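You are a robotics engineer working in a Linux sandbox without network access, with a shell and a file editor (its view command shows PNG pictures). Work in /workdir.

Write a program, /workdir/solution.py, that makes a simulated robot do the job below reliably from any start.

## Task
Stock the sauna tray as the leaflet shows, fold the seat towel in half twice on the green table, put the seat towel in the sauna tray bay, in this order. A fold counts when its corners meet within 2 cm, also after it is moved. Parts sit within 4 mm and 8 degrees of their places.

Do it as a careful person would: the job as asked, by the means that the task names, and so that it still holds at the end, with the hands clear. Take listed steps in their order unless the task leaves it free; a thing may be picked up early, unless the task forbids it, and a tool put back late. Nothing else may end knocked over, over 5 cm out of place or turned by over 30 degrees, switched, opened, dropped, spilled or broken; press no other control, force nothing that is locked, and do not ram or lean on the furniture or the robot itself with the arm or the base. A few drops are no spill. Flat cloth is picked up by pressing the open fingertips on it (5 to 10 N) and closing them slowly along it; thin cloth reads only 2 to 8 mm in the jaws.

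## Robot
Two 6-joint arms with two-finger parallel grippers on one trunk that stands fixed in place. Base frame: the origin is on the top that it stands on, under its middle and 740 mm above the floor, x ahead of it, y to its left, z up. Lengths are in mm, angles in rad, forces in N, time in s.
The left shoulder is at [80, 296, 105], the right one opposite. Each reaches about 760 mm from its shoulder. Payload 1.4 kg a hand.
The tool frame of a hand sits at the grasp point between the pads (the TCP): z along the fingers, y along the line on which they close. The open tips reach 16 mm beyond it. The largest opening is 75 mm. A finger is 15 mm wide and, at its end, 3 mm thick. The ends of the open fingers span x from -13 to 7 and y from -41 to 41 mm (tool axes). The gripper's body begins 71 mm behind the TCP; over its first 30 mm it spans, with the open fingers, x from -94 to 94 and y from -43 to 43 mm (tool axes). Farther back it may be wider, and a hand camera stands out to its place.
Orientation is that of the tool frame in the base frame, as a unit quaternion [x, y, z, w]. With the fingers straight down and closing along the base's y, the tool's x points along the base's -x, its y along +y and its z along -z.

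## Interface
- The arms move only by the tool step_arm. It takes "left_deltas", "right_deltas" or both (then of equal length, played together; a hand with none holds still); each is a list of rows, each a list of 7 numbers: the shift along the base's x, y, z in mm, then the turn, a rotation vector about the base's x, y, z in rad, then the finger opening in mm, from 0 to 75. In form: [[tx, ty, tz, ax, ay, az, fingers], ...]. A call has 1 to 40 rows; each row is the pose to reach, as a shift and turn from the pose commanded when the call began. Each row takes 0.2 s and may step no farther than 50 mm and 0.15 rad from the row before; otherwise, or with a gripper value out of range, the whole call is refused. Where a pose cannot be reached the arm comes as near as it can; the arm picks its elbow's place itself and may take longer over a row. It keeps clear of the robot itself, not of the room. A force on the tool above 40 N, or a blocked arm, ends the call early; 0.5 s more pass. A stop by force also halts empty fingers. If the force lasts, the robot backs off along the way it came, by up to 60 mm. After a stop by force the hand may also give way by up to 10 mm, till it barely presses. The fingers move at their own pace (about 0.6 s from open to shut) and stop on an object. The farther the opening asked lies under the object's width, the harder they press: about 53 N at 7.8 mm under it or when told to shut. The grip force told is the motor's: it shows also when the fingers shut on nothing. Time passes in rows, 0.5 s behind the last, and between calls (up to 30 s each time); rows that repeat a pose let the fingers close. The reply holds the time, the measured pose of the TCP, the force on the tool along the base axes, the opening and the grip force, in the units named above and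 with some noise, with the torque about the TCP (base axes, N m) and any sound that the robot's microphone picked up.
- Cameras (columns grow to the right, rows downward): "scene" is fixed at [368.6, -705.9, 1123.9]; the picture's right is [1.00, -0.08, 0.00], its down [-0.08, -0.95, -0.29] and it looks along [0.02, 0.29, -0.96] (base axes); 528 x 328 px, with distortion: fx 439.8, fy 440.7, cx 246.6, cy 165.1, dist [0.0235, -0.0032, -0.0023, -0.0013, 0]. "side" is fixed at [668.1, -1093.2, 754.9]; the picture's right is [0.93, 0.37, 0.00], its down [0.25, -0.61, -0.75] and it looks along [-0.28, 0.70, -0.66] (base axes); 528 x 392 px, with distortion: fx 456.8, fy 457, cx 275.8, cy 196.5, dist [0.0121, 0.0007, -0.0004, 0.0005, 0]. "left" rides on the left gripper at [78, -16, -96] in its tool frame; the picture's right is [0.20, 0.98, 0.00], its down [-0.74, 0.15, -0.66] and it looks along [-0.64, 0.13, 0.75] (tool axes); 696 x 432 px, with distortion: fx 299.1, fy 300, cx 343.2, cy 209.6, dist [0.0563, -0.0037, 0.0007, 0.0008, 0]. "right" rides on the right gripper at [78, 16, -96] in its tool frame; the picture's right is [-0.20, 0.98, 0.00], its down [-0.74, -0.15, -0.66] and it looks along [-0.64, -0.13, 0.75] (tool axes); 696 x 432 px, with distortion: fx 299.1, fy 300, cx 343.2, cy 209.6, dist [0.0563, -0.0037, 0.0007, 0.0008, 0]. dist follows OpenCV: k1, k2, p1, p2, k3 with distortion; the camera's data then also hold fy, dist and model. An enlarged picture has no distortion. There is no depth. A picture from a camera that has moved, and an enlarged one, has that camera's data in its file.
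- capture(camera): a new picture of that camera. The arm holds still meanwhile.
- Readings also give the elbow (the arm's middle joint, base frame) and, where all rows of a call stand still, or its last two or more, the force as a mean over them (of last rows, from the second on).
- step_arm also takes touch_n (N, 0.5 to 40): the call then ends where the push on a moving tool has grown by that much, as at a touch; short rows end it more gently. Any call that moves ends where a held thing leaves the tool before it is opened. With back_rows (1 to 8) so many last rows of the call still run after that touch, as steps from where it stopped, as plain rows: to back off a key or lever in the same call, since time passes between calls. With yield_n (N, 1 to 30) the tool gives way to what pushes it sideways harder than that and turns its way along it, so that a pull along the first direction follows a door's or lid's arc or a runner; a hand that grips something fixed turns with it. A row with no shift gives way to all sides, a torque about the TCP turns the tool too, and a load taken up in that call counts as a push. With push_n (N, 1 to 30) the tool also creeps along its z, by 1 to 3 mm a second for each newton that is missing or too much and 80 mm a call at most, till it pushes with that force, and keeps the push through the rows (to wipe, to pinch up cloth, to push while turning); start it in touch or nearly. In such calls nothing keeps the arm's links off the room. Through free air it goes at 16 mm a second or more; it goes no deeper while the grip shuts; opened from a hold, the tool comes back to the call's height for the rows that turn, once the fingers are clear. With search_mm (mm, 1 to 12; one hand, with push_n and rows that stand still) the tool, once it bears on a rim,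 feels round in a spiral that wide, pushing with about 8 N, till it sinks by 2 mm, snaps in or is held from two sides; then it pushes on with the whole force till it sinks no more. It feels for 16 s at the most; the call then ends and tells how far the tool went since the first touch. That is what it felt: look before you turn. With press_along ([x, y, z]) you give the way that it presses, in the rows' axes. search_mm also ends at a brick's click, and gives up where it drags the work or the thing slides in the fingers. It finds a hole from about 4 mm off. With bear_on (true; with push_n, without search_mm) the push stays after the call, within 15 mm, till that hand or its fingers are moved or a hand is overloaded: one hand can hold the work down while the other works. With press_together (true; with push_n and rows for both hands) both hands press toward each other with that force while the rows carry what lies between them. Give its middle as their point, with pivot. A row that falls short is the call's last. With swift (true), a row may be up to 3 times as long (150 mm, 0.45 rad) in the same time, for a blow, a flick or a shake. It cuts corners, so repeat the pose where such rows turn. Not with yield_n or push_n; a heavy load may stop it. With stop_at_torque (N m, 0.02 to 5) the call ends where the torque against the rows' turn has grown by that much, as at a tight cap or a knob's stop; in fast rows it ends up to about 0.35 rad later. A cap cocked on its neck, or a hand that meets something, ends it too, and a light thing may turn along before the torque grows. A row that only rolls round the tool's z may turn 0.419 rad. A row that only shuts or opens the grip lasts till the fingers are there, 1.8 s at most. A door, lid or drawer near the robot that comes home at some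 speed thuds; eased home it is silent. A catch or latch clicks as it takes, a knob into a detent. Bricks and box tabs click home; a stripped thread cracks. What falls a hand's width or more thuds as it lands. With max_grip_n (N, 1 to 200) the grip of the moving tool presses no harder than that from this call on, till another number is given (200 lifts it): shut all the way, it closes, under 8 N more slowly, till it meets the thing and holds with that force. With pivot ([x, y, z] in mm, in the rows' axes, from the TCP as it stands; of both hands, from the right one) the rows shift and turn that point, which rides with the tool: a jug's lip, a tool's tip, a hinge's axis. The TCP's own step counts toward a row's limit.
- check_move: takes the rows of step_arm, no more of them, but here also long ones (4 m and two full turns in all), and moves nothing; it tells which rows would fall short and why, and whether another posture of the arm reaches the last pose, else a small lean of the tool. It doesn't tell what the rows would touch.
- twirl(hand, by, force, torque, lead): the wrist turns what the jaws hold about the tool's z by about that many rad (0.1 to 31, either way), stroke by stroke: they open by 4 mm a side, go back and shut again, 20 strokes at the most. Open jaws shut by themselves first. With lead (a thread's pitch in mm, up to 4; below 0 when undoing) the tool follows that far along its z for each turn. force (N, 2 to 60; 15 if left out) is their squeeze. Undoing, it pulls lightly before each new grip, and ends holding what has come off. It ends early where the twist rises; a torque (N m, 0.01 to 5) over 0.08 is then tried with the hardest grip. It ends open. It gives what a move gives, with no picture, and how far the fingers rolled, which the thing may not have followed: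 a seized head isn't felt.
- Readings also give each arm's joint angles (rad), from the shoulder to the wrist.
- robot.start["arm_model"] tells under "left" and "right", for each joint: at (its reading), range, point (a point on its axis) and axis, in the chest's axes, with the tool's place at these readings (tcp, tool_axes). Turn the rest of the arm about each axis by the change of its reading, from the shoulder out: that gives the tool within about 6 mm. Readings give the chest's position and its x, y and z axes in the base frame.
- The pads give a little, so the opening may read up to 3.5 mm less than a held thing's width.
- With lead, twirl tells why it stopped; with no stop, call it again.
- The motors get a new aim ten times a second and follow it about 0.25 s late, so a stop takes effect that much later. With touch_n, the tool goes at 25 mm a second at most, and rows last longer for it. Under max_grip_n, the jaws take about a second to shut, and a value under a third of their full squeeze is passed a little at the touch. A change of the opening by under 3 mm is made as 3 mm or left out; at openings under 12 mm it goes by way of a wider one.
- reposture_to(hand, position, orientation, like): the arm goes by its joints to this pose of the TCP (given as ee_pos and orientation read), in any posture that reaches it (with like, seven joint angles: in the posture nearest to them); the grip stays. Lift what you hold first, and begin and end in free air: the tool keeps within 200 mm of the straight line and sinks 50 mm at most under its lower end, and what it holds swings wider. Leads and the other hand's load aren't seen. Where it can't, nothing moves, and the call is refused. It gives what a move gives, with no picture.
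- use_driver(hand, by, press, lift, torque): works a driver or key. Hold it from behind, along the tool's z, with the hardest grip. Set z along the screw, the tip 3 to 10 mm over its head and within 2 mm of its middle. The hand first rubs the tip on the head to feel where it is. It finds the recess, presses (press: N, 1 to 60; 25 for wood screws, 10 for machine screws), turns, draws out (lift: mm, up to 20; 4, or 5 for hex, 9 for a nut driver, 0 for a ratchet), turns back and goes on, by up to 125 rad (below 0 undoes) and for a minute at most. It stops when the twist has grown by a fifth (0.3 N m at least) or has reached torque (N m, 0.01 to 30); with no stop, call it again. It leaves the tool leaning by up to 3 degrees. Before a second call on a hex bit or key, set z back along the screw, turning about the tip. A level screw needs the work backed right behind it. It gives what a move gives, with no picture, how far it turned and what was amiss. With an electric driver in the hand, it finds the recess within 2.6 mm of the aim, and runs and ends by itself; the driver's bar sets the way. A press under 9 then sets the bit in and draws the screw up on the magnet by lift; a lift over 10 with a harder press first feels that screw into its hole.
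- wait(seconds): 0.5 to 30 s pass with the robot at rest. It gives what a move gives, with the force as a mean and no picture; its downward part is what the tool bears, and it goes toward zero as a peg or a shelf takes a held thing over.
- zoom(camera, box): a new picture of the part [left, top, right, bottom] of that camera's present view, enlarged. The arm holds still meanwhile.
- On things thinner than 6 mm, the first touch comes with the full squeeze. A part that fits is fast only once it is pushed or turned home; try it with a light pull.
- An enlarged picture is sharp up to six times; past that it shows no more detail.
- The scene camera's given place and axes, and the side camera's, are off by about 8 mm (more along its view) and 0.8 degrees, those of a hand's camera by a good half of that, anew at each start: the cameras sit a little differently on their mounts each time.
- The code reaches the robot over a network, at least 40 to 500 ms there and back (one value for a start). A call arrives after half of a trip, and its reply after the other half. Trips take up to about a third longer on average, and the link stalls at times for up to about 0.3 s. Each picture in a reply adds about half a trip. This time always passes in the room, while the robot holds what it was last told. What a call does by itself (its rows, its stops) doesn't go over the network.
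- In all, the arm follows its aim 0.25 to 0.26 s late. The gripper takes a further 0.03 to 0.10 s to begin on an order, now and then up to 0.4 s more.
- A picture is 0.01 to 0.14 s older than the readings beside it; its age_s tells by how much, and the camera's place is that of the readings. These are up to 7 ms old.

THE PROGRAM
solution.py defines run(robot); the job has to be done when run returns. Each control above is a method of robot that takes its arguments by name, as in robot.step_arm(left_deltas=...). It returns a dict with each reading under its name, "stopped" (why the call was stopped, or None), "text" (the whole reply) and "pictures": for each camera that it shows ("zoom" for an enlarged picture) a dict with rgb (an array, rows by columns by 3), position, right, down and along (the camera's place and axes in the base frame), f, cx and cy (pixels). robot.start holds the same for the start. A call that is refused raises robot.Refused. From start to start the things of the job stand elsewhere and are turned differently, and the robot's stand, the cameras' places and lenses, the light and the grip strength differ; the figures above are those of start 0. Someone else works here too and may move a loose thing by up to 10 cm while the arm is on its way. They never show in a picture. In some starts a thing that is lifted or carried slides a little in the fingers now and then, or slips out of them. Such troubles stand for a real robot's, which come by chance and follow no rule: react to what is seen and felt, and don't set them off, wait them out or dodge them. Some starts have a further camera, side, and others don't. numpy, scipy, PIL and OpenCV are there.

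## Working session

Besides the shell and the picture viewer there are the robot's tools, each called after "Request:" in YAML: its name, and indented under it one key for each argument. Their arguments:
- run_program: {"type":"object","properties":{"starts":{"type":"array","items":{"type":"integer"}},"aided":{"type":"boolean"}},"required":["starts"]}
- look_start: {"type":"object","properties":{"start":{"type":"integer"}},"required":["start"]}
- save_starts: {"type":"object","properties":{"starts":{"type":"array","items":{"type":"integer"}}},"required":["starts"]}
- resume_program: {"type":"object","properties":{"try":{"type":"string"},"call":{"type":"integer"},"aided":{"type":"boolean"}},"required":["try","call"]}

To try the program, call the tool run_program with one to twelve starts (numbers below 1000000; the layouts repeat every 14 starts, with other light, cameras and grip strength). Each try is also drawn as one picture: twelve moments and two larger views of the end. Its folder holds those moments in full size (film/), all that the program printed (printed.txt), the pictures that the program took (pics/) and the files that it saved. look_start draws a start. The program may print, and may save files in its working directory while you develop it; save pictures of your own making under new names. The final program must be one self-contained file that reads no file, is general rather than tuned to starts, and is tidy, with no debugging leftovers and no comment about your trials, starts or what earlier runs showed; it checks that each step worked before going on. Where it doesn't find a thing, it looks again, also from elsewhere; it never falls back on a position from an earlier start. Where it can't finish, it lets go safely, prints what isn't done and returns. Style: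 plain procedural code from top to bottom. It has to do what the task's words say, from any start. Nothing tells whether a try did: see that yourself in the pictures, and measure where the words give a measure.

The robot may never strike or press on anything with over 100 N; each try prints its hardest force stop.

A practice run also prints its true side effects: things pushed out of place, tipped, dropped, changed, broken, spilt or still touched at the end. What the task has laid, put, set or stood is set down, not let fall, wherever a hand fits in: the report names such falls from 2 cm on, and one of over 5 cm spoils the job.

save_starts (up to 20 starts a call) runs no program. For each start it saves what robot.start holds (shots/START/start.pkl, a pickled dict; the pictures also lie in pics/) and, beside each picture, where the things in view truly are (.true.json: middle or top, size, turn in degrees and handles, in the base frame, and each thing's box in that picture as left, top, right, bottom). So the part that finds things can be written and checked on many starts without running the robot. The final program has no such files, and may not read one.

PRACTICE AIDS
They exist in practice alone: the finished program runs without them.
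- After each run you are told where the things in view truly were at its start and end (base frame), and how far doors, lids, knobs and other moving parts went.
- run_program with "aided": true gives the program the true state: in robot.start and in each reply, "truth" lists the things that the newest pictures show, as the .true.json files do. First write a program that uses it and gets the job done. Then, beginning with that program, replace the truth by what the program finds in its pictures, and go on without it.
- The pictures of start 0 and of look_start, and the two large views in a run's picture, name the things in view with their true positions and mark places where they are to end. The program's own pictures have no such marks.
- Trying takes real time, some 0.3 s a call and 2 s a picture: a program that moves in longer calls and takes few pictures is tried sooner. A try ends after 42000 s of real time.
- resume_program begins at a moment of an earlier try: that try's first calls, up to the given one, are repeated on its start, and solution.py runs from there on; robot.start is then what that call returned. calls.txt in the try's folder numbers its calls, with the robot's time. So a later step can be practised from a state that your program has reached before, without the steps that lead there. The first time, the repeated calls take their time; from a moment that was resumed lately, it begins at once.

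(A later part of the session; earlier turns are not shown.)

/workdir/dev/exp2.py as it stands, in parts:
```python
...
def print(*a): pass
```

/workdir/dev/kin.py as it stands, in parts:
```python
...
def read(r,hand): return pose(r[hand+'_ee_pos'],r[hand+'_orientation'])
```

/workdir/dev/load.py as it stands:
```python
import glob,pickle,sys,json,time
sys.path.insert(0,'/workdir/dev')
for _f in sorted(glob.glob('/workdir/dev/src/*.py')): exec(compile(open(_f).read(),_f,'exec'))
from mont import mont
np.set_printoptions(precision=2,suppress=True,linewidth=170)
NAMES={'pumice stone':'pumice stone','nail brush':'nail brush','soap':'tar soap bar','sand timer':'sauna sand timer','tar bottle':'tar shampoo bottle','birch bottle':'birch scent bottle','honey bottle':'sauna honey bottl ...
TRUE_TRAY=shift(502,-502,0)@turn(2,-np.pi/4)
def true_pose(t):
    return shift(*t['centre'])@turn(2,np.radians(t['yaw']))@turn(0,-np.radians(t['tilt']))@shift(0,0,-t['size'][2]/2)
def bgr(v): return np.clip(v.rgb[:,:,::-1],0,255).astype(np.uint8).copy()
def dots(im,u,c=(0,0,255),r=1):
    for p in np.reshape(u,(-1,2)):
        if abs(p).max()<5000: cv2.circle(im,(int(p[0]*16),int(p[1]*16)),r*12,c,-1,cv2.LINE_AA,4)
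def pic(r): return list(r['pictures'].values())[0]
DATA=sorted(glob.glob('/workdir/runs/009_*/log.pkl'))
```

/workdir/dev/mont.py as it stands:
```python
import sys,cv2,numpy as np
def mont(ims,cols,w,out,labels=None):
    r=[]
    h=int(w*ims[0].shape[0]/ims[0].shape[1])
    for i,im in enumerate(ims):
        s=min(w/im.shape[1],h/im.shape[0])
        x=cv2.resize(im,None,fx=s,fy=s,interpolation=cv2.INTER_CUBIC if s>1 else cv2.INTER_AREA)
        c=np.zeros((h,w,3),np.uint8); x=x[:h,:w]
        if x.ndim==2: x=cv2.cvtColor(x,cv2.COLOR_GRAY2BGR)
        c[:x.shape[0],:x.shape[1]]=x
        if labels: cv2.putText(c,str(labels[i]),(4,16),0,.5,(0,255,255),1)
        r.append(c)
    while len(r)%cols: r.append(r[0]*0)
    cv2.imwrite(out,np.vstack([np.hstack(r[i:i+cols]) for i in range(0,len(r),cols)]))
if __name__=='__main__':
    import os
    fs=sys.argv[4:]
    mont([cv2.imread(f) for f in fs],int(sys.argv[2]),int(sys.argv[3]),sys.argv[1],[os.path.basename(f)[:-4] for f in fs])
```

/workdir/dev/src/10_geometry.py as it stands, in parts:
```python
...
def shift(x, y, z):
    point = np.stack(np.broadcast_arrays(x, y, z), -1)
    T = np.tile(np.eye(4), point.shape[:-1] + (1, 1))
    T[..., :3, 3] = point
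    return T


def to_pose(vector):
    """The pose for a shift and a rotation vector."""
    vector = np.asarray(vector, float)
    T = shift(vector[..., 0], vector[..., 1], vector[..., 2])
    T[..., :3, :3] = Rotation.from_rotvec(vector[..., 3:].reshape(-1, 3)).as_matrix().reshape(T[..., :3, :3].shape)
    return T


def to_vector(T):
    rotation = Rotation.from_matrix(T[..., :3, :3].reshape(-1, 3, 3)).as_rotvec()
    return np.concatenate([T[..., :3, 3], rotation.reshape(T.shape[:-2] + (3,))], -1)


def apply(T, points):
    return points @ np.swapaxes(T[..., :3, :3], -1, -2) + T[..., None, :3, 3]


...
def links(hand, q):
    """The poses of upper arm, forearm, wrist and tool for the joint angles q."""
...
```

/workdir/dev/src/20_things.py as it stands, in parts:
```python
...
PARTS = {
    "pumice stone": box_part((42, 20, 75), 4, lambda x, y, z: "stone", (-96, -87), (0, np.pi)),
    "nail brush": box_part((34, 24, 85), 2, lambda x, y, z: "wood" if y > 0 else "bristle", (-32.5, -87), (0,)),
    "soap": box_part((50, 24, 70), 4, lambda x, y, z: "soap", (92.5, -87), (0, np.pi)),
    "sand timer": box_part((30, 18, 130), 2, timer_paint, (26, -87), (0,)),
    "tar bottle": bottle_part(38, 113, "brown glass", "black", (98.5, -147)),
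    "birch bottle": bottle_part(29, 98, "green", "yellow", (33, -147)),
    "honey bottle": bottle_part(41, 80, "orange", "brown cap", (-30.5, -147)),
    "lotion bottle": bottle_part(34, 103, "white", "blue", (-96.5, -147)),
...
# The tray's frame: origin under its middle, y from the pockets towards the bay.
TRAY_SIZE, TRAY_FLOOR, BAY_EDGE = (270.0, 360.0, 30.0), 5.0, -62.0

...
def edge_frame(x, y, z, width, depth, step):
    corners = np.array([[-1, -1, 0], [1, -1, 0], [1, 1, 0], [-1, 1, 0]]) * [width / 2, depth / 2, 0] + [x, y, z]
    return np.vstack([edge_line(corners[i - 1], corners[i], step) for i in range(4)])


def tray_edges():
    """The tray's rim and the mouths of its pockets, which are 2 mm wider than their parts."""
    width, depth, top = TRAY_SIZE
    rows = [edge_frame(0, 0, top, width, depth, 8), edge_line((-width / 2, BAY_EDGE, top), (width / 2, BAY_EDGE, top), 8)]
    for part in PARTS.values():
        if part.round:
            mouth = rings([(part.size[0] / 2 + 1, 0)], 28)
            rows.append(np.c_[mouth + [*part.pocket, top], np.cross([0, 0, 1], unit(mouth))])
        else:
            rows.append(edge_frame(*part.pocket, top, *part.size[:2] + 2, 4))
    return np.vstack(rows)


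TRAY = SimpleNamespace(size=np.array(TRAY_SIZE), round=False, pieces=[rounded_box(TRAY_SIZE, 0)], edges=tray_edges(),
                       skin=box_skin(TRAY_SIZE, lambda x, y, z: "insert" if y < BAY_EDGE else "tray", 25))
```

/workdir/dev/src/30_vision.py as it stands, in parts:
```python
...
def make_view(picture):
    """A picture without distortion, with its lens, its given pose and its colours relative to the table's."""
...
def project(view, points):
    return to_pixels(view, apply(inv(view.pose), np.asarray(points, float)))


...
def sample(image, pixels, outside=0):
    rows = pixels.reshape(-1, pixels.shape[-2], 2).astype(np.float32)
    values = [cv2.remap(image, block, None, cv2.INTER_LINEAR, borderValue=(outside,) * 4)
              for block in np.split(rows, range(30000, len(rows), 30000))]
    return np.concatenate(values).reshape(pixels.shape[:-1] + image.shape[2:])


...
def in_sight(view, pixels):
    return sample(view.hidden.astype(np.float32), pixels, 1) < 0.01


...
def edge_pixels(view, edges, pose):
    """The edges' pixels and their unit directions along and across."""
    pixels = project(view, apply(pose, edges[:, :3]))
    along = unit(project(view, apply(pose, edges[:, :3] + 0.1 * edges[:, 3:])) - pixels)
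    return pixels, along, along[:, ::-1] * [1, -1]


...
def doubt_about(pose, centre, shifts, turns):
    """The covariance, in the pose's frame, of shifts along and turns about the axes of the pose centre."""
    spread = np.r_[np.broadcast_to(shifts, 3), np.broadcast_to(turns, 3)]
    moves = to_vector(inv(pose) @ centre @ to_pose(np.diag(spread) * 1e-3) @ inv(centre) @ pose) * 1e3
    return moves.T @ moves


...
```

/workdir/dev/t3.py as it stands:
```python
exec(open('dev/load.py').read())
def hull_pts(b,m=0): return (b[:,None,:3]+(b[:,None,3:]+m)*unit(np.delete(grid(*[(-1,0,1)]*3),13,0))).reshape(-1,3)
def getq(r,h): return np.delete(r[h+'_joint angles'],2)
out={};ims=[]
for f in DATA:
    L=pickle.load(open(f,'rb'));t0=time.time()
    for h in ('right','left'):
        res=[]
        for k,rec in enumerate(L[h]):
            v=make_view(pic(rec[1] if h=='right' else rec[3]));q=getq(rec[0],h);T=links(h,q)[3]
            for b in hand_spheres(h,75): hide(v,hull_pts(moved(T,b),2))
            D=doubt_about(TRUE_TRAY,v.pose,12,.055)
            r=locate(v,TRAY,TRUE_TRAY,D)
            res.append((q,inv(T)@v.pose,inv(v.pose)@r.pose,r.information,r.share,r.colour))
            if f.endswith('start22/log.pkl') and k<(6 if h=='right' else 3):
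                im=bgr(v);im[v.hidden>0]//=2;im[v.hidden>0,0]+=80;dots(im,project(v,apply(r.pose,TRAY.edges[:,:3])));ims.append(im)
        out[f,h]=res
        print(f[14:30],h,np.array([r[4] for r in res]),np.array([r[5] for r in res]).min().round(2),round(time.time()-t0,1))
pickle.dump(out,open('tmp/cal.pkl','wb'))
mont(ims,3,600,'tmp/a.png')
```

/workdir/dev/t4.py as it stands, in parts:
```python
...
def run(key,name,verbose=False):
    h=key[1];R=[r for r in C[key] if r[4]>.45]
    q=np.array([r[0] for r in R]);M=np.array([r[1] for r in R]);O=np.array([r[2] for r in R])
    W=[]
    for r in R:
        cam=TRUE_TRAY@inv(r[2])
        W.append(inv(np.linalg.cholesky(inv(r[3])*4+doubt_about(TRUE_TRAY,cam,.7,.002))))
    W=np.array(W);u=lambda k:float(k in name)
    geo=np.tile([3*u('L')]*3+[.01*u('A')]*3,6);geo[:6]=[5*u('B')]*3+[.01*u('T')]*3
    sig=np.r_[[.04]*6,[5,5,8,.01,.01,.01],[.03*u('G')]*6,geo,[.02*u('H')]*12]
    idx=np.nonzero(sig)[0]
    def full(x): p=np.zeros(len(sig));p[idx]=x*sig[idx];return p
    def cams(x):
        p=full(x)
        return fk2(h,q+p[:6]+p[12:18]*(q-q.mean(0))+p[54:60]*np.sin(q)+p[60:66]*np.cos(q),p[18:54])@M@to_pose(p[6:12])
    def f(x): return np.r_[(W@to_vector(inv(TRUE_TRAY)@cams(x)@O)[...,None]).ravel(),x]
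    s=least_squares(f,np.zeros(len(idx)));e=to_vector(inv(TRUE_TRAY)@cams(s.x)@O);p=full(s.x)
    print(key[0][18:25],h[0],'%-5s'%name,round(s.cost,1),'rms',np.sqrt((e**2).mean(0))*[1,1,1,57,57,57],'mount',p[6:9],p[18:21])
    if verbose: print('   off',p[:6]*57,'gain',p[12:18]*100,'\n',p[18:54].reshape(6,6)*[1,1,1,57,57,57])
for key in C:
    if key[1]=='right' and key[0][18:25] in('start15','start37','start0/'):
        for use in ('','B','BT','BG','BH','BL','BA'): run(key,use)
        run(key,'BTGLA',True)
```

```bash
cd /workdir && cat > dev/t5.py <<'E'
exec(open('dev/load.py').read())
for f in DATA:
    L=pickle.load(open(f,'rb'))
    print(f[14:30],[(t['centre'],t['yaw']) for t in L['start']['truth'] if t['name']=='sauna tray'],[(t['centre'],t['yaw']) for t in L['right'][-1][1]['truth'] if t['name']=='sauna tray'],L['start']['chest position'],L['start']['arm_model']['right'].get('joints',[{}])[0] if isinstance(L['start']['arm_model']['right'],dict) else 0)
    q=np.delete(L['right'][3][0]['right_joint angles'],2);print('   ',links('right',q)[3][:3,3]-L['right'][3][0]['right_ee_pos'],pic(L['right'][3][1])['f'])
C=pickle.load(open('tmp/cal.pkl','rb'))
f=DATA[4];L=pickle.load(open(f,'rb'));ims=[]
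for k in (0,2,5,7):
    v=make_view(pic(L['right'][k][1]));v.pose=np.eye(4);P=C[f,'right'][k][2]
    im=cv2.resize(bgr(v),None,fx=3,fy=3,interpolation=cv2.INTER_CUBIC);u=project(v,apply(P,TRAY.edges[:,:3]))*3+1;dots(im,u)
    c=u.mean(0).astype(int);x=max(c[0]-450,0);ims.append(im[:600,x:x+900])
mont(ims,2,900,'tmp/a.png')
E
python3 dev/t5.py
```

```text
009_start0/log.p [([502.0, -502.0, 15.0], -45.0)] [([502.0, -502.0, 15.0], -45.0)] [-0.1, 0.1, 105.0] {}
    [-0.21  0.29 -0.29] 299.1
009_start12/log. [([502.0, -502.0, 15.0], -45.0)] [([502.0, -502.0, 15.0], -45.0)] [0.1, -0.1, 104.8] {}
    [0.   0.23 0.1 ] 299.1
009_start15/log. [([502.0, -502.0, 15.0], -45.0)] [([502.0, -502.0, 15.0], -45.0)] [0.3, -0.2, 105.0] {}
    [-0.04  0.07 -0.13] 299.1
009_start22/log. [([502.0, -502.0, 15.0], -45.0)] [([502.0, -502.0, 15.0], -45.0)] [0.0, -0.1, 105.0] {}
    [0.2  0.16 0.2 ] 299.1
009_start37/log. [([502.0, -502.0, 15.0], -45.0)] [([502.0, -502.0, 15.0], -45.0)] [-0.0, 0.2, 105.0] {}
    [ 0.18  0.35 -0.09] 299.1
009_start4/log.p [([502.0, -502.0, 15.0], -45.0)] [([502.0, -502.0, 15.0], -45.0)] [0.1, 0.1, 104.9] {}
    [ 0.26 -0.13 -0.01] 299.1
```

View /workdir/tmp/a.png

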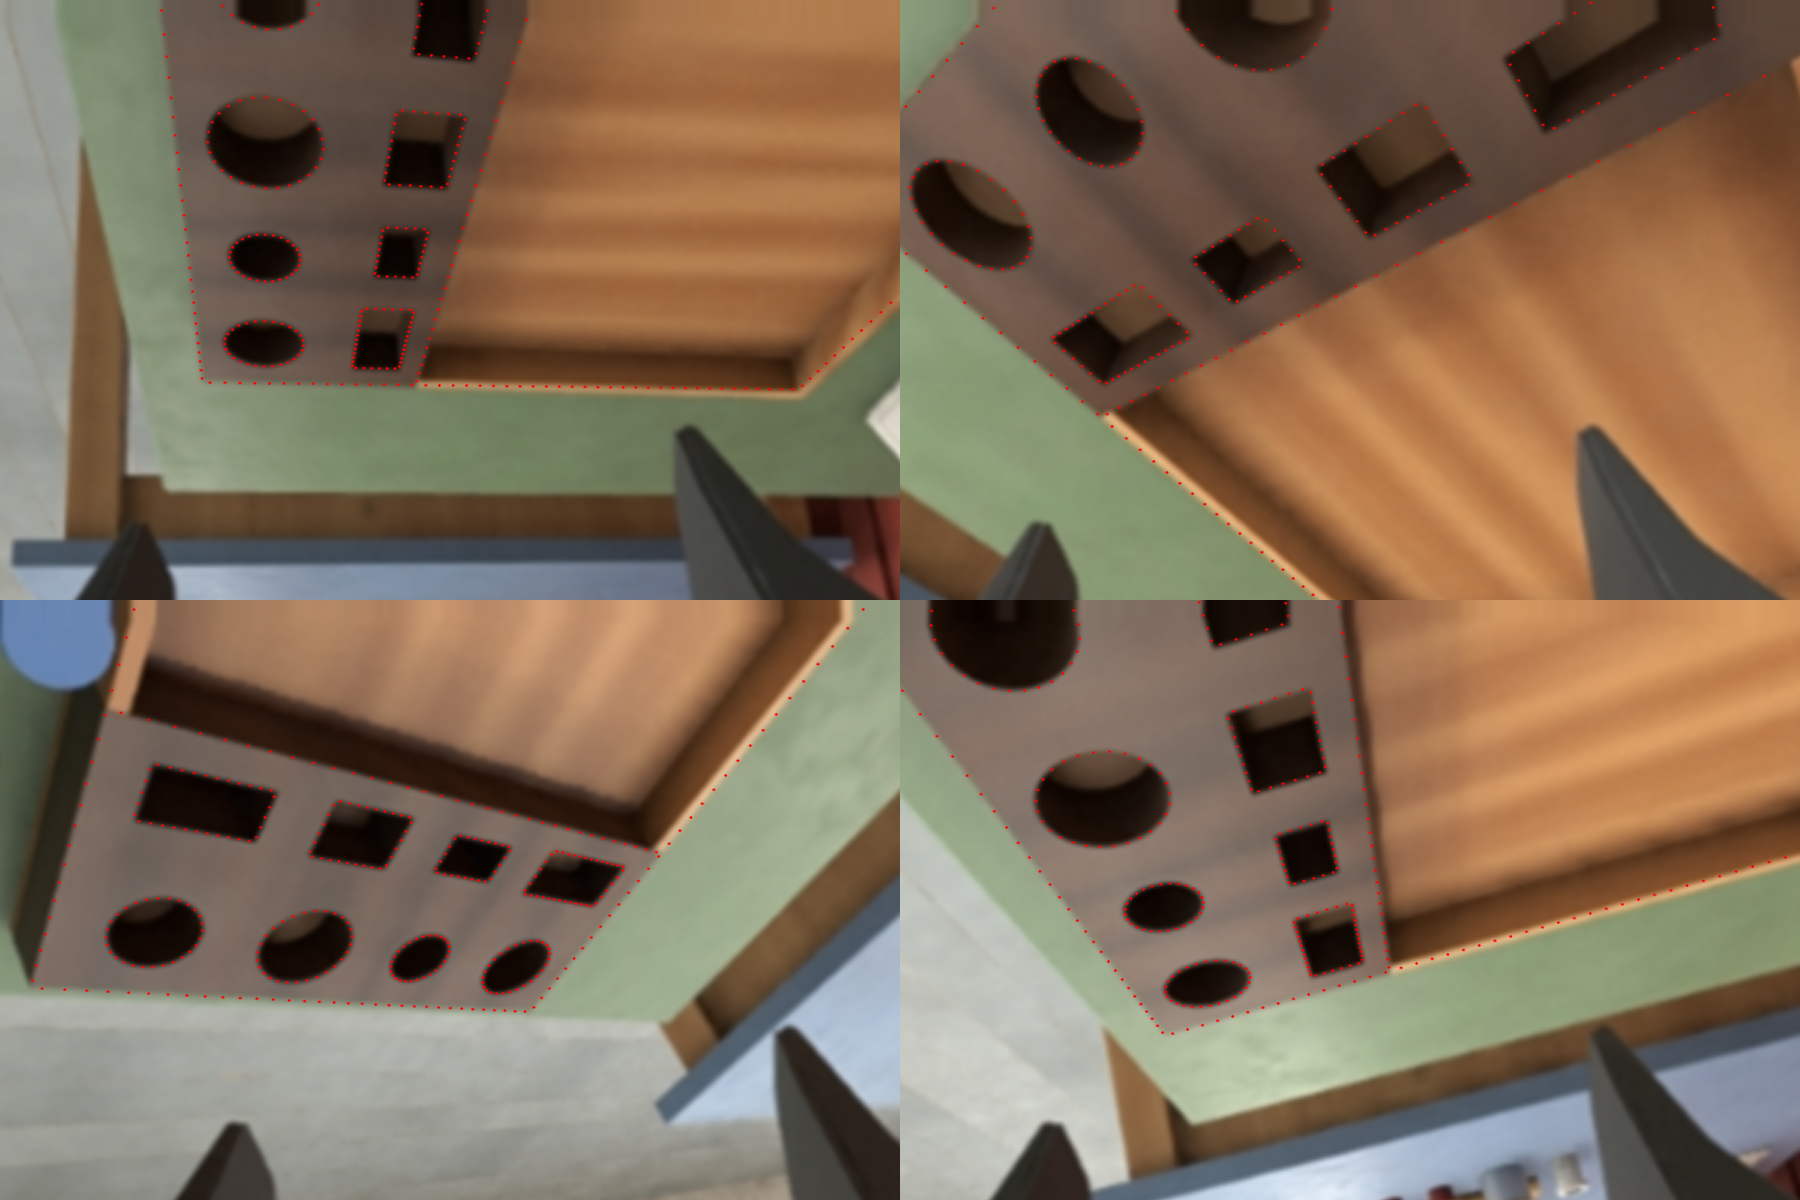

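```bash
cd /workdir && python3 - <<'E'
s=open('dev/src/20_things.py').read()
a=s.index("    rows = [edge_frame(0, 0, top");b=s.index("    for part in PARTS.values():\n        if part.round")
s=s[:a]+'''    rows = [edge_frame(0, 0, top, width, depth, 8), edge_frame(*BAY_MIDDLE, top, *BAY_SIZE, 8)]
'''+s[b:]
s=s.replace("TRAY_SIZE, TRAY_FLOOR, BAY_EDGE = (270.0, 360.0, 30.0), 5.0, -62.0","TRAY_SIZE, TRAY_FLOOR, BAY_SIZE, BAY_MIDDLE = (270.0, 360.0, 30.0), 5.0, (256.0, 235.0), (0.0, 55.5)")
s=s.replace('"insert" if y < BAY_EDGE else','"insert" if y < -62 else')
open('dev/src/20_things.py','w').write(s)
E
python3 dev/t3.py >/dev/null
cat > dev/t6.py <<'E'
exec(open('dev/load.py').read())
from scipy.sparse import lil_matrix
C=pickle.load(open('tmp/cal.pkl','rb'))
E=TRAY.edges
# group ids: each straight side / each circle
gid=np.zeros(len(E),int);g=0;names=[]
k=0
def fr(w,d,step,name):
    global k,g
    for i,l in enumerate((d,w,d,w)):
        n=max(2,int(l/step));gid[k:k+n]=g;k+=n;g+=1;names.append(name+' '+['-x','-y','+x','+y'][i])
fr(270,360,8,'rim');fr(256,235,8,'bay')
for n,p in PARTS.items():
    if p.round:
        for i in range(4): gid[k:k+28][((np.arange(28)+3)//7%4)==i]=g;g+=1;names.append(n+' '+['+x','+y','-x','-y'][i])
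        k+=28
    else: fr(p.size[0]+2,p.size[1]+2,4,n)
out=np.cross(E[:,3:],[0,0,1])
def match(v,P):
    pixels,along,across=edge_pixels(v,E,P);steps=np.arange(-3,3.1,.5)
    lines=pixels[:,None]+across[:,None]*steps[:,None]
    profile=sum(sample(v.rgb,lines+k*along[:,None]) for k in (-1,0,1))/3
    slope=norm(profile[:,2:]-profile[:,:-2],axis=2)/np.sqrt(profile.mean((1,2))+10)[:,None]
    b,m,a=slope[:,:-2],slope[:,1:-1],slope[:,2:];pk=(m>=b)*(m>=a)*m;i=np.arange(len(E)),pk.argmax(1)
    off=steps[2:-2][i[1]]+.25*(b[i]-a[i])/np.minimum(b[i]-2*m[i]+a[i],-1e-6)
    ok=(pk[i]>.6)&in_sight(v,lines[:,[0,-1]]).all(1)
    return np.nonzero(ok)[0],(pixels+across*off[:,None])[ok],across[ok]
allg=[]
for f in DATA:
    L=pickle.load(open(f,'rb'));V=[]
    for rec,c in zip(L['right'],C[f,'right']):
        v=make_view(pic(rec[1]));v.pose=np.eye(4);V.append((c[2],)+match(v,c[2]));K=v.lens
    n=len(V)
    def res(x):
        r=[]
        X=E[:,:3]+out*x[3:3+g][gid,None]
        for i,(P,idx,u,nn) in enumerate(V):
            p=apply(P@to_pose(x[3+g+6*i:9+g+6*i]*[1,1,1,.01,.01,.01]),X[idx]);w=p[:,:2]/p[:,2:]*K.diagonal()[:2]*(1+x[0]/100)+K[:2,2]+x[1:3]
            r.append(((w-u)*nn).sum(1))
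        return np.concatenate(r+[x[3:3+g]*.5])
    s=least_squares(res,np.zeros(3+g+6*n),loss='cauchy',f_scale=.3,max_nfev=20)
    print(f[14:30],'f%,cx,cy',s.x[:3],'med',np.median(abs(s.fun)).round(3));allg.append(s.x[3:3+g])
m=np.mean(allg,0);sd=np.std(allg,0)
for i in range(0,g,4): print(names[i:i+4][0],[x[-2:] for x in names[i:i+4]],m[i:i+4],sd[i:i+4])
E
python3 dev/t6.py
```

```text
009_start0/log.p f%,cx,cy [ 0.15 -0.12  0.52] med 0.085
009_start12/log. f%,cx,cy [0.21 0.33 1.21] med 0.081
009_start15/log. f%,cx,cy [0.28 0.22 1.6 ] med 0.076
009_start22/log. f%,cx,cy [0.19 0.79 0.55] med 0.079
009_start37/log. f%,cx,cy [0.39 0.28 1.58] med 0.072
009_start4/log.p f%,cx,cy [-0.22 -0.87 -0.52] med 0.121
rim -x ['-x', '-y', '+x', '+y'] [0.7  0.03 0.51 0.5 ] [0.06 0.1  0.07 0.52]
bay -x ['-x', '-y', '+x', '+y'] [ 1.02 -0.38 -0.26  0.05] [0.08 0.15 0.6  2.12]
pumice stone -x ['-x', '-y', '+x', '+y'] [-0.29 -0.17  0.52  0.16] [0.09 0.18 0.14 0.07]
nail brush -x ['-x', '-y', '+x', '+y'] [-0.13 -0.19  0.2   0.05] [0.17 0.2  0.19 0.11]
soap -x ['-x', '-y', '+x', '+y'] [ 0.07 -0.3  -0.37 -0.05] [0.19 0.19 0.31 0.18]
sand timer -x ['-x', '-y', '+x', '+y'] [-0.11 -0.29 -0.18 -0.05] [0.18 0.21 0.28 0.16]
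tar bottle +x ['+x', '+y', '-x', '-y'] [-0.47 -0.53 -0.45 -0.36] [0.27 0.35 0.42 0.21]
birch bottle +x ['+x', '+y', '-x', '-y'] [-0.26 -0.53 -0.51 -0.34] [0.22 0.29 0.34 0.23]
honey bottle +x ['+x', '+y', '-x', '-y'] [ 0.06 -0.3  -0.35 -0.18] [0.2  0.24 0.21 0.19]
lotion bottle +x ['+x', '+y', '-x', '-y'] [-0.11 -0.15 -0.04 -0.11] [0.14 0.15 0.18 0.18]
```

```bash
cd /workdir && sed -i 's/"stone", (-96, -87)/"stone", (-95.6, -87)/; s/(-32.5, -87)/(-32.3, -87)/; s/(92.5, -87)/(92.3, -87)/; s/(-30.5, -147)/(-30.3, -147)/' dev/src/20_things.py && python3 - <<'E'
s=open('dev/t4.py').read()
s=s[:s.index('for key in C:')].replace("[5*u('B')]","[12*u('B')]")
s+='''for key in C:
    if key[1]=='right':
        for use in ('B','BT','BG'): run(key,use)
'''
s=s.replace("p[6:9],p[18:21])","p[6:9],p[18:24]*[1,1,1,57,57,57],p[12:18]*100 if 'G' in name else p[:6]*57)").replace("round(s.cost,1),'rms',np.sqrt((e**2).mean(0))*[1,1,1,57,57,57],'mount',","round(s.cost),(np.sqrt((e**2).mean(0))*[1,1,1,57,57,57]).round(1),")
s=s.replace("exec(open('dev/load.py').read())","exec(open('dev/load.py').read());np.set_printoptions(precision=1,linewidth=250)")
open('dev/t4.py','w').write(s)
E
python3 dev/t3.py >/dev/null; python3 dev/t4.py
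```

```text
start0/ r B     25 [0.7 0.9 0.8 0.2 0.1 0.2] [ -3.4   3.6 -13. ] [ 2.8 -3.4 -0.9  0.   0.   0. ] [0.5 0.1 0.  1.6 0.5 3.1]
start0/ r BT    20 [0.6 0.9 0.8 0.2 0.1 0.1] [ -3.2   3.7 -12.2] [ 4.3  2.1 -1.2  0.2 -0.9 -0. ] [-0.1  0.9 -0.1  1.5  0.7  2.4]
start0/ r BG    19 [0.7 1.  0.7 0.2 0.1 0.1] [ -3.1   2.8 -11.2] [ 0.8 -2.  -0.8  0.   0.   0. ] [ 1.1  0.2  0.7  0.1  1.3 -0.2]
start12 r B     13 [0.6 0.9 0.4 0.1 0.1 0.1] [-0.8  2.2 -4.2] [-3.6 -4.4 -2.6  0.   0.   0. ] [ 0.1 -0.2 -0.1 -0.3 -0.8  1.7]
start12 r BT    11 [0.5 0.9 0.4 0.  0.1 0.1] [-0.8  2.  -3.5] [-2.5 -0.1 -2.3  0.3 -0.4 -0. ] [-0.3  0.1 -0.2 -0.3 -0.6  1.2]
start12 r BG    10 [0.4 0.9 0.3 0.1 0.  0.1] [-0.5  1.9 -3.4] [-4.4 -4.4 -3.3  0.   0.   0. ] [ 0.4  0.7  0.7 -0.1  0.6 -0.1]
start15 r B     24 [1.3 0.8 1.  0.1 0.2 0.2] [-2.4  1.1 -2.5] [-9.1 -1.3 -2.5  0.   0.   0. ] [ 0.8 -0.5  0.5 -2.   1.1 -2.6]
start15 r BT    22 [1.3 0.8 0.9 0.1 0.2 0.2] [-2.6  1.  -2. ] [-7.4  4.1 -2.3  0.5 -0.3  0. ] [ 0.3 -0.3  0.4 -2.   1.4 -3.3]
start15 r BG    21 [1.2 0.8 1.1 0.1 0.1 0.2] [-2.3  1.1 -2.3] [-7.3 -2.7 -5.2  0.   0.   0. ] [ 0.7  0.4 -0.7 -1.5  0.2 -0.1]
start22 r B     20 [0.7 0.8 0.7 0.1 0.2 0.1] [ 2.7 -0.6 -0.1] [-0.4 -0.  -4.7  0.   0.   0. ] [ 0.5 -0.1 -0.2  0.5  0.9 -1. ]
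start22 r BT    17 [0.5 0.8 0.6 0.1 0.1 0.1] [ 2.9 -0.6  0.6] [ 0.6  4.  -5.   0.1 -0.7  0. ] [ 0.   0.6 -0.3  0.4  1.  -1.5]
start22 r BG    13 [0.5 0.8 0.5 0.1 0.1 0.1] [ 3.3 -0.1  0.3] [-1.1 -0.3 -5.6  0.   0.   0. ] [ 1.1  1.   0.6  0.1  1.5 -0.1]
start37 r B     17 [0.6 0.9 0.7 0.1 0.1 0.1] [1.9 5.2 3.9] [-16.1  -3.2  -3.2   0.    0.    0. ] [ 1.6  0.2 -0.7 -2.4  3.   0.5]
start37 r BT    13 [0.5 0.7 0.4 0.1 0.1 0.1] [1.5 5.  4.3] [-13.5   3.9  -3.    0.8  -0.2   0.1] [ 0.8  0.2 -0.9 -2.4  3.4 -0.4]
start37 r BG    14 [0.6 0.8 0.6 0.1 0.1 0.1] [1.7 4.  5. ] [-15.4  -3.9  -4.5   0.    0.    0. ] [ 0.2  0.5  0.1 -0.9 -0.5 -0.2]
start4/ r B     19 [0.5 0.9 0.9 0.2 0.2 0.2] [-2.6  0.4 -6.3] [11.2  2.2 -1.5  0.   0.   0. ] [-0.1 -0.   0.2  3.4 -0.4 -0.6]
start4/ r BT    18 [0.5 0.8 0.9 0.2 0.2 0.2] [-2.7  0.4 -6.1] [11.9  4.5 -1.4  0.2 -0.2 -0. ] [-0.3  0.1  0.2  3.4 -0.2 -0.9]
start4/ r BG    17 [0.6 0.8 0.9 0.2 0.2 0.2] [-2.7 -0.5 -5.2] [ 9.6  2.8 -0.2  0.   0.   0. ] [-0.3  0.2  0.9  0.7 -0.2 -0.2]
```

```bash
cd /workdir && cat > dev/t7.py <<'E'
exec(open('dev/load.py').read());np.set_printoptions(precision=1,linewidth=250)
C=pickle.load(open('tmp/cal.pkl','rb'))
def run(key,name):
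    h=key[1];R=[r for r in C[key] if r[4]>.45]
    q=np.array([r[0] for r in R]);M=np.array([r[1] for r in R]);O=np.array([r[2] for r in R])
    W=np.array([inv(np.linalg.cholesky(inv(r[3])*4+doubt_about(TRUE_TRAY,TRUE_TRAY@inv(r[2]),.7,.002))) for r in R]);u=lambda k:float(k in name)
    sig=np.r_[[.012]*3,[.04]*3,[4,4,7,.008,.008,.008],[12*u('B')+3*u('b')]*3,[.01*u('P')]*3,[12*u('T')]*3]
    idx=np.nonzero(sig)[0]
    def full(x): p=np.zeros(len(sig));p[idx]=x*sig[idx];return p
    def cams(x):
        p=full(x);T=links(h,q+p[:6])[3]
        if u('P'): T[:,:3,3]=links(h,q+np.r_[p[15:18],0,0,0])[3][:,:3,3]
        if u('p'): T[:,:3,3]=links(h,q+np.r_[p[:3],0,0,0])[3][:,:3,3]
        return shift(*p[12:15])@T@shift(*p[18:21])@M@to_pose(p[6:12])
    def f(x): return np.r_[(W@to_vector(inv(TRUE_TRAY)@cams(x)@O)[...,None]).ravel(),x]
    s=least_squares(f,np.zeros(len(idx)));e=to_vector(inv(TRUE_TRAY)@cams(s.x)@O);p=full(s.x)
    print(key[0][18:25],h[0],'%-3s'%name,round(s.cost),np.sqrt((e**2).mean(0))*[1,1,1,57,57,57],'off',p[:6]*57,'mount',p[6:9],'base',p[12:15],p[18:21])
    if name=='B':
        T=shift(*p[12:15])@links(h,q+p[:6])[3];print('      mean tcp err',(T-links(h,q)[3])[:,:3,3].mean(0),'at start',(shift(*p[12:15])@links(h,np.array([-.2,.07,1.73,1.34,1.57,-.2])+p[:6])[3]-links(h,np.array([-.2,.07,1.73,1.34,1.57,-.2]))[3])[:3,3])
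for key in C:
    for use in (('B','bP','bp','bT') if key[1]=='right' else ('B',)): run(key,use)
E
python3 dev/t7.py
```

```text
start0/ r B   26 [0.7 1.  0.8 0.2 0.1 0.2] off [0.4 0.1 0.  1.5 0.5 3.1] mount [ -3.7   3.3 -12.5] base [ 2.7 -2.8 -0.4] [0. 0. 0.]
      mean tcp err [-0.8  1.8 -2.8] at start [-3.5  1.2  0.4]
start0/ r bP  27 [0.7 1.1 0.9 0.2 0.1 0.2] off [0.5 0.1 0.1 1.5 0.5 3.3] mount [ -1.7   0.7 -10.5] base [-1.   1.1 -0.1] [0. 0. 0.]
start0/ r bp  28 [0.9 1.  0.9 0.2 0.1 0.2] off [ 0.2 -0.6  0.6  1.6  0.4  3. ] mount [ -1.6   0.8 -10.8] base [-1.3 -0.9 -0.1] [0. 0. 0.]
start0/ r bT  25 [0.8 1.  0.9 0.2 0.1 0.2] off [0.3 0.2 0.  1.5 0.5 3.1] mount [-0.5  0.3 -3.2] base [ 2.4 -2.1 -0.1] [ 4.3 -2.6 -9. ]
start0/ l B   74 [3.7 1.8 3.5 0.1 0.1 0.2] off [ 0.4  1.  -0.3  0.3  0.  -4.4] mount [ 0.2  3.8 -4.3] base [ 1.9 -4.6  0.2] [0. 0. 0.]
      mean tcp err [ 2.1 -6.4 -6.3] at start [ 2.8 -3.  -2.4]
start12 r B   14 [0.6 0.9 0.4 0.1 0.1 0.1] off [ 0.1 -0.2 -0.1 -0.3 -0.8  1.7] mount [-0.9  1.9 -3.7] base [-4. -4. -2.] [0. 0. 0.]
      mean tcp err [-1.2 -1.2 -0. ] at start [-2.  -0.3 -1.3]
start12 r bP  13 [0.5 0.9 0.4 0.1 0.1 0.1] off [-0.  -0.  -0.  -0.5 -0.9  1.6] mount [-0.3  2.2 -3.9] base [-1.8 -0.8 -0.5] [0. 0. 0.]
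start12 r bp  13 [0.5 0.9 0.4 0.1 0.1 0.1] off [-0.1  0.1 -0.1 -0.6 -0.9  1.6] mount [-0.3  2.1 -3.8] base [-1.9 -0.8 -0.6] [0. 0. 0.]
start12 r bT  15 [0.6 1.  0.4 0.1 0.1 0.1] off [-0.1 -0.2  0.1 -0.4 -0.9  1.6] mount [-0.1  0.2 -1. ] base [-3.2 -2.8 -1.6] [ 0.6 -1.1 -3.3]
start12 l B   168 [5.8 2.1 3.  0.1 0.2 0.2] off [ 0.7  0.5 -1.4  4.1  1.6 -2.4] mount [ -4.6   6.9 -20.6] base [ 15.3 -17.7 -17.7] [0. 0. 0.]
      mean tcp err [ 12.1  -8.5 -23. ] at start [  4.2 -16.1 -10.7]
start15 r B   26 [1.4 0.8 1.1 0.1 0.2 0.2] off [ 0.7 -0.4  0.2 -1.8  1.1 -2.8] mount [-2.4  0.9 -2.2] base [-9.4 -0.4 -2.9] [0. 0. 0.]
      mean tcp err [-5.1 -3.3  0.3] at start [-2.8 -3.8 -3.2]
start15 r bP  33 [1.4 1.1 1.5 0.1 0.2 0.2] off [ 1.1 -0.1 -0.1 -1.6  1.3 -2.5] mount [-5.2  3.7 -4.5] base [-2.8 -1.8 -2.1] [0. 0. 0.]
start15 r bp  37 [1.4 1.2 1.6 0.1 0.2 0.2] off [ 0.5  0.2 -0.2 -2.   1.1 -3. ] mount [-4.9  3.4 -4.7] base [-4.2 -5.2 -2.4] [0. 0. 0.]
start15 r bT  29 [1.3 0.9 1.1 0.1 0.2 0.2] off [ 0.6 -0.6  0.5 -1.8  1.1 -2.8] mount [-0.4  0.2 -0.5] base [-7.4 -0.2 -3.3] [ 1.1 -2.3 -2.8]
start15 l B   198 [8.2 2.5 5.3 0.2 0.3 0.1] off [ 1.   0.3 -1.4  3.3  3.3 -0.7] mount [  5.    8.7 -15.7] base [  9.9 -25.3 -14.9] [0. 0. 0.]
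      mean tcp err [  8.2 -17.5 -16.9] at start [  1.3 -21.1  -7.5]
start22 r B   20 [0.7 0.8 0.7 0.1 0.2 0.1] off [ 0.4 -0.1 -0.1  0.4  0.9 -1. ] mount [ 2.7 -0.6 -0. ] base [-0.3  0.3 -4.5] [0. 0. 0.]
      mean tcp err [-2.3  0.4 -4.1] at start [-1.8 -1.  -3.3]
start22 r bP  22 [0.5 0.9 0.8 0.1 0.2 0.1] off [ 0.7  0.   0.   0.2  0.9 -0.8] mount [ 1.7 -1.5  1.1] base [-1.   1.4 -2.1] [0. 0. 0.]
start22 r bp  24 [0.8 0.9 0.8 0.1 0.2 0.1] off [ 0.3 -0.3  0.4  0.1  0.8 -1.1] mount [ 1.9 -1.5  0.8] base [-1.7 -1.1 -2.2] [0. 0. 0.]
start22 r bT  20 [0.7 0.8 0.7 0.1 0.2 0.1] off [ 0.4 -0.1  0.1  0.2  0.9 -1.1] mount [ 0.3 -0.2  0.3] base [-1.1  0.7 -2.2] [0.3 2.5 1.5]
start22 l B   29 [1.  1.3 1.7 0.1 0.1 0.2] off [ 0.2  0.7 -0.1  1.1  1.1 -1.3] mount [-2.6  4.4 -9.1] base [ 2.5 -9.3 -3.8] [0. 0. 0.]
      mean tcp err [  4.3  -6.7 -11.3] at start [-1.9 -6.6 -5.1]
start37 r B   20 [0.6 1.  0.8 0.1 0.1 0.1] off [ 1.3  0.1 -0.3 -2.7  3.   0.3] mount [1.5 5.1 4.3] base [-15.6  -1.8  -1.9] [0. 0. 0.]
      mean tcp err [-5.6 -7.4  3.5] at start [-3.4 -6.6 -2.2]
start37 r bP  50 [0.8 1.9 1.9 0.2 0.2 0.1] off [ 2.1 -0.2 -0.2 -2.3  3.3  0.9] mount [ 0.6  9.2 -0.1] base [-5.2 -4.8 -2.2] [0. 0. 0.]
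start37 r bp  69 [1.  1.9 2.3 0.2 0.1 0.1] off [ 0.8  0.6 -1.  -2.6  2.9 -0.1] mount [ 1.   8.4 -0.3] base [ -8.3 -11.7  -2.6] [0. 0. 0.]
start37 r bT  29 [0.6 1.  1.  0.2 0.1 0.1] off [ 1.  -0.3  0.  -2.6  2.9  0.1] mount [0.  0.7 0.6] base [-11.7  -1.7  -4.4] [-6.1 -0.  -3.2]
start37 l B   191 [6.4 2.5 3.5 0.1 0.3 0.3] off [-0.3 -0.5 -0.6  4.4 -1.8  1.6] mount [ 0.7 -3.6 -7.9] base [ 15.  -12.3  -8. ] [0. 0. 0.]
      mean tcp err [  4.8  -0.6 -10.4] at start [  0.1 -20.7  -0.2]
start4/ r B   19 [0.5 0.9 0.9 0.2 0.2 0.2] off [-0.   0.   0.1  3.5 -0.4 -0.6] mount [-2.6  0.3 -6.1] base [11.   2.3 -1.6] [0. 0. 0.]
      mean tcp err [-1.4  8.9 -6.7] at start [-3.5  5.6  1. ]
start4/ r bP  33 [0.9 0.9 1.2 0.2 0.2 0.2] off [-0.1  0.3  0.3  3.  -0.5 -0.7] mount [-2.4 -4.5 -1.4] base [0.6 6.5 0.7] [0. 0. 0.]
start4/ r bp  32 [0.8 0.9 1.2 0.2 0.2 0.2] off [ 0.1 -1.1  1.5  3.3 -0.5 -0.4] mount [-2.5 -4.1 -1.7] base [1.7 7.1 1.2] [0. 0. 0.]
start4/ r bT  23 [0.6 0.9 1.  0.2 0.2 0.2] off [ 0.2  0.3  0.   3.3 -0.3 -0.3] mount [-0.2 -0.1 -1.4] base [8.2 2.1 0.9] [ 3.3 -1.7 -1.8]
start4/ l B   113 [4.8 3.2 3.1 0.1 0.2 0.2] off [ 0.6 -0.1  0.  -0.6  1.1 -0.2] mount [ -4.3  -0.4 -12.8] base [  0.4 -12.6   3.6] [0. 0. 0.]
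      mean tcp err [ -0.1 -14.8   5.2] at start [  2.7 -11.4   3.5]
```

```bash
cd /workdir && cat >> dev/t7.py <<'E'
E
python3 - <<'E'
s=open('/workdir/dev/t7.py').read()
s=s[:s.index("    print(key[0][18:25]")]+'''    return M[0],M[0]@to_pose(p[6:12])
ims=[]
for key in C:
    if key[1]=='right':
        M0,M1=run(key,'B');L=pickle.load(open(key[0],'rb'))
        vs=[make_view(pic(r[1])) for r in L['right']];v=vs[0];v.rgb=np.percentile([x.rgb for x in vs],70,axis=0)
        im=cv2.resize(bgr(v),None,fx=5,fy=5,interpolation=cv2.INTER_CUBIC)
        tips=np.array([[x,s*y,16] for s in(-1,1) for x in (-8,7) for y in (37.5,40.5)])
        for M,c in ((M0,(0,0,255)),(M1,(0,255,255))):
            v.pose=M;dots(im,project(v,tips)*5+2,c,4)
        ims.append(im[120*5:220*5,220*5:470*5])
mont(ims,2,900,'tmp/a.png')
'''
open('/workdir/dev/t8.py','w').write(s)
E
python3 dev/t8.py
```

```text
(no output)
```

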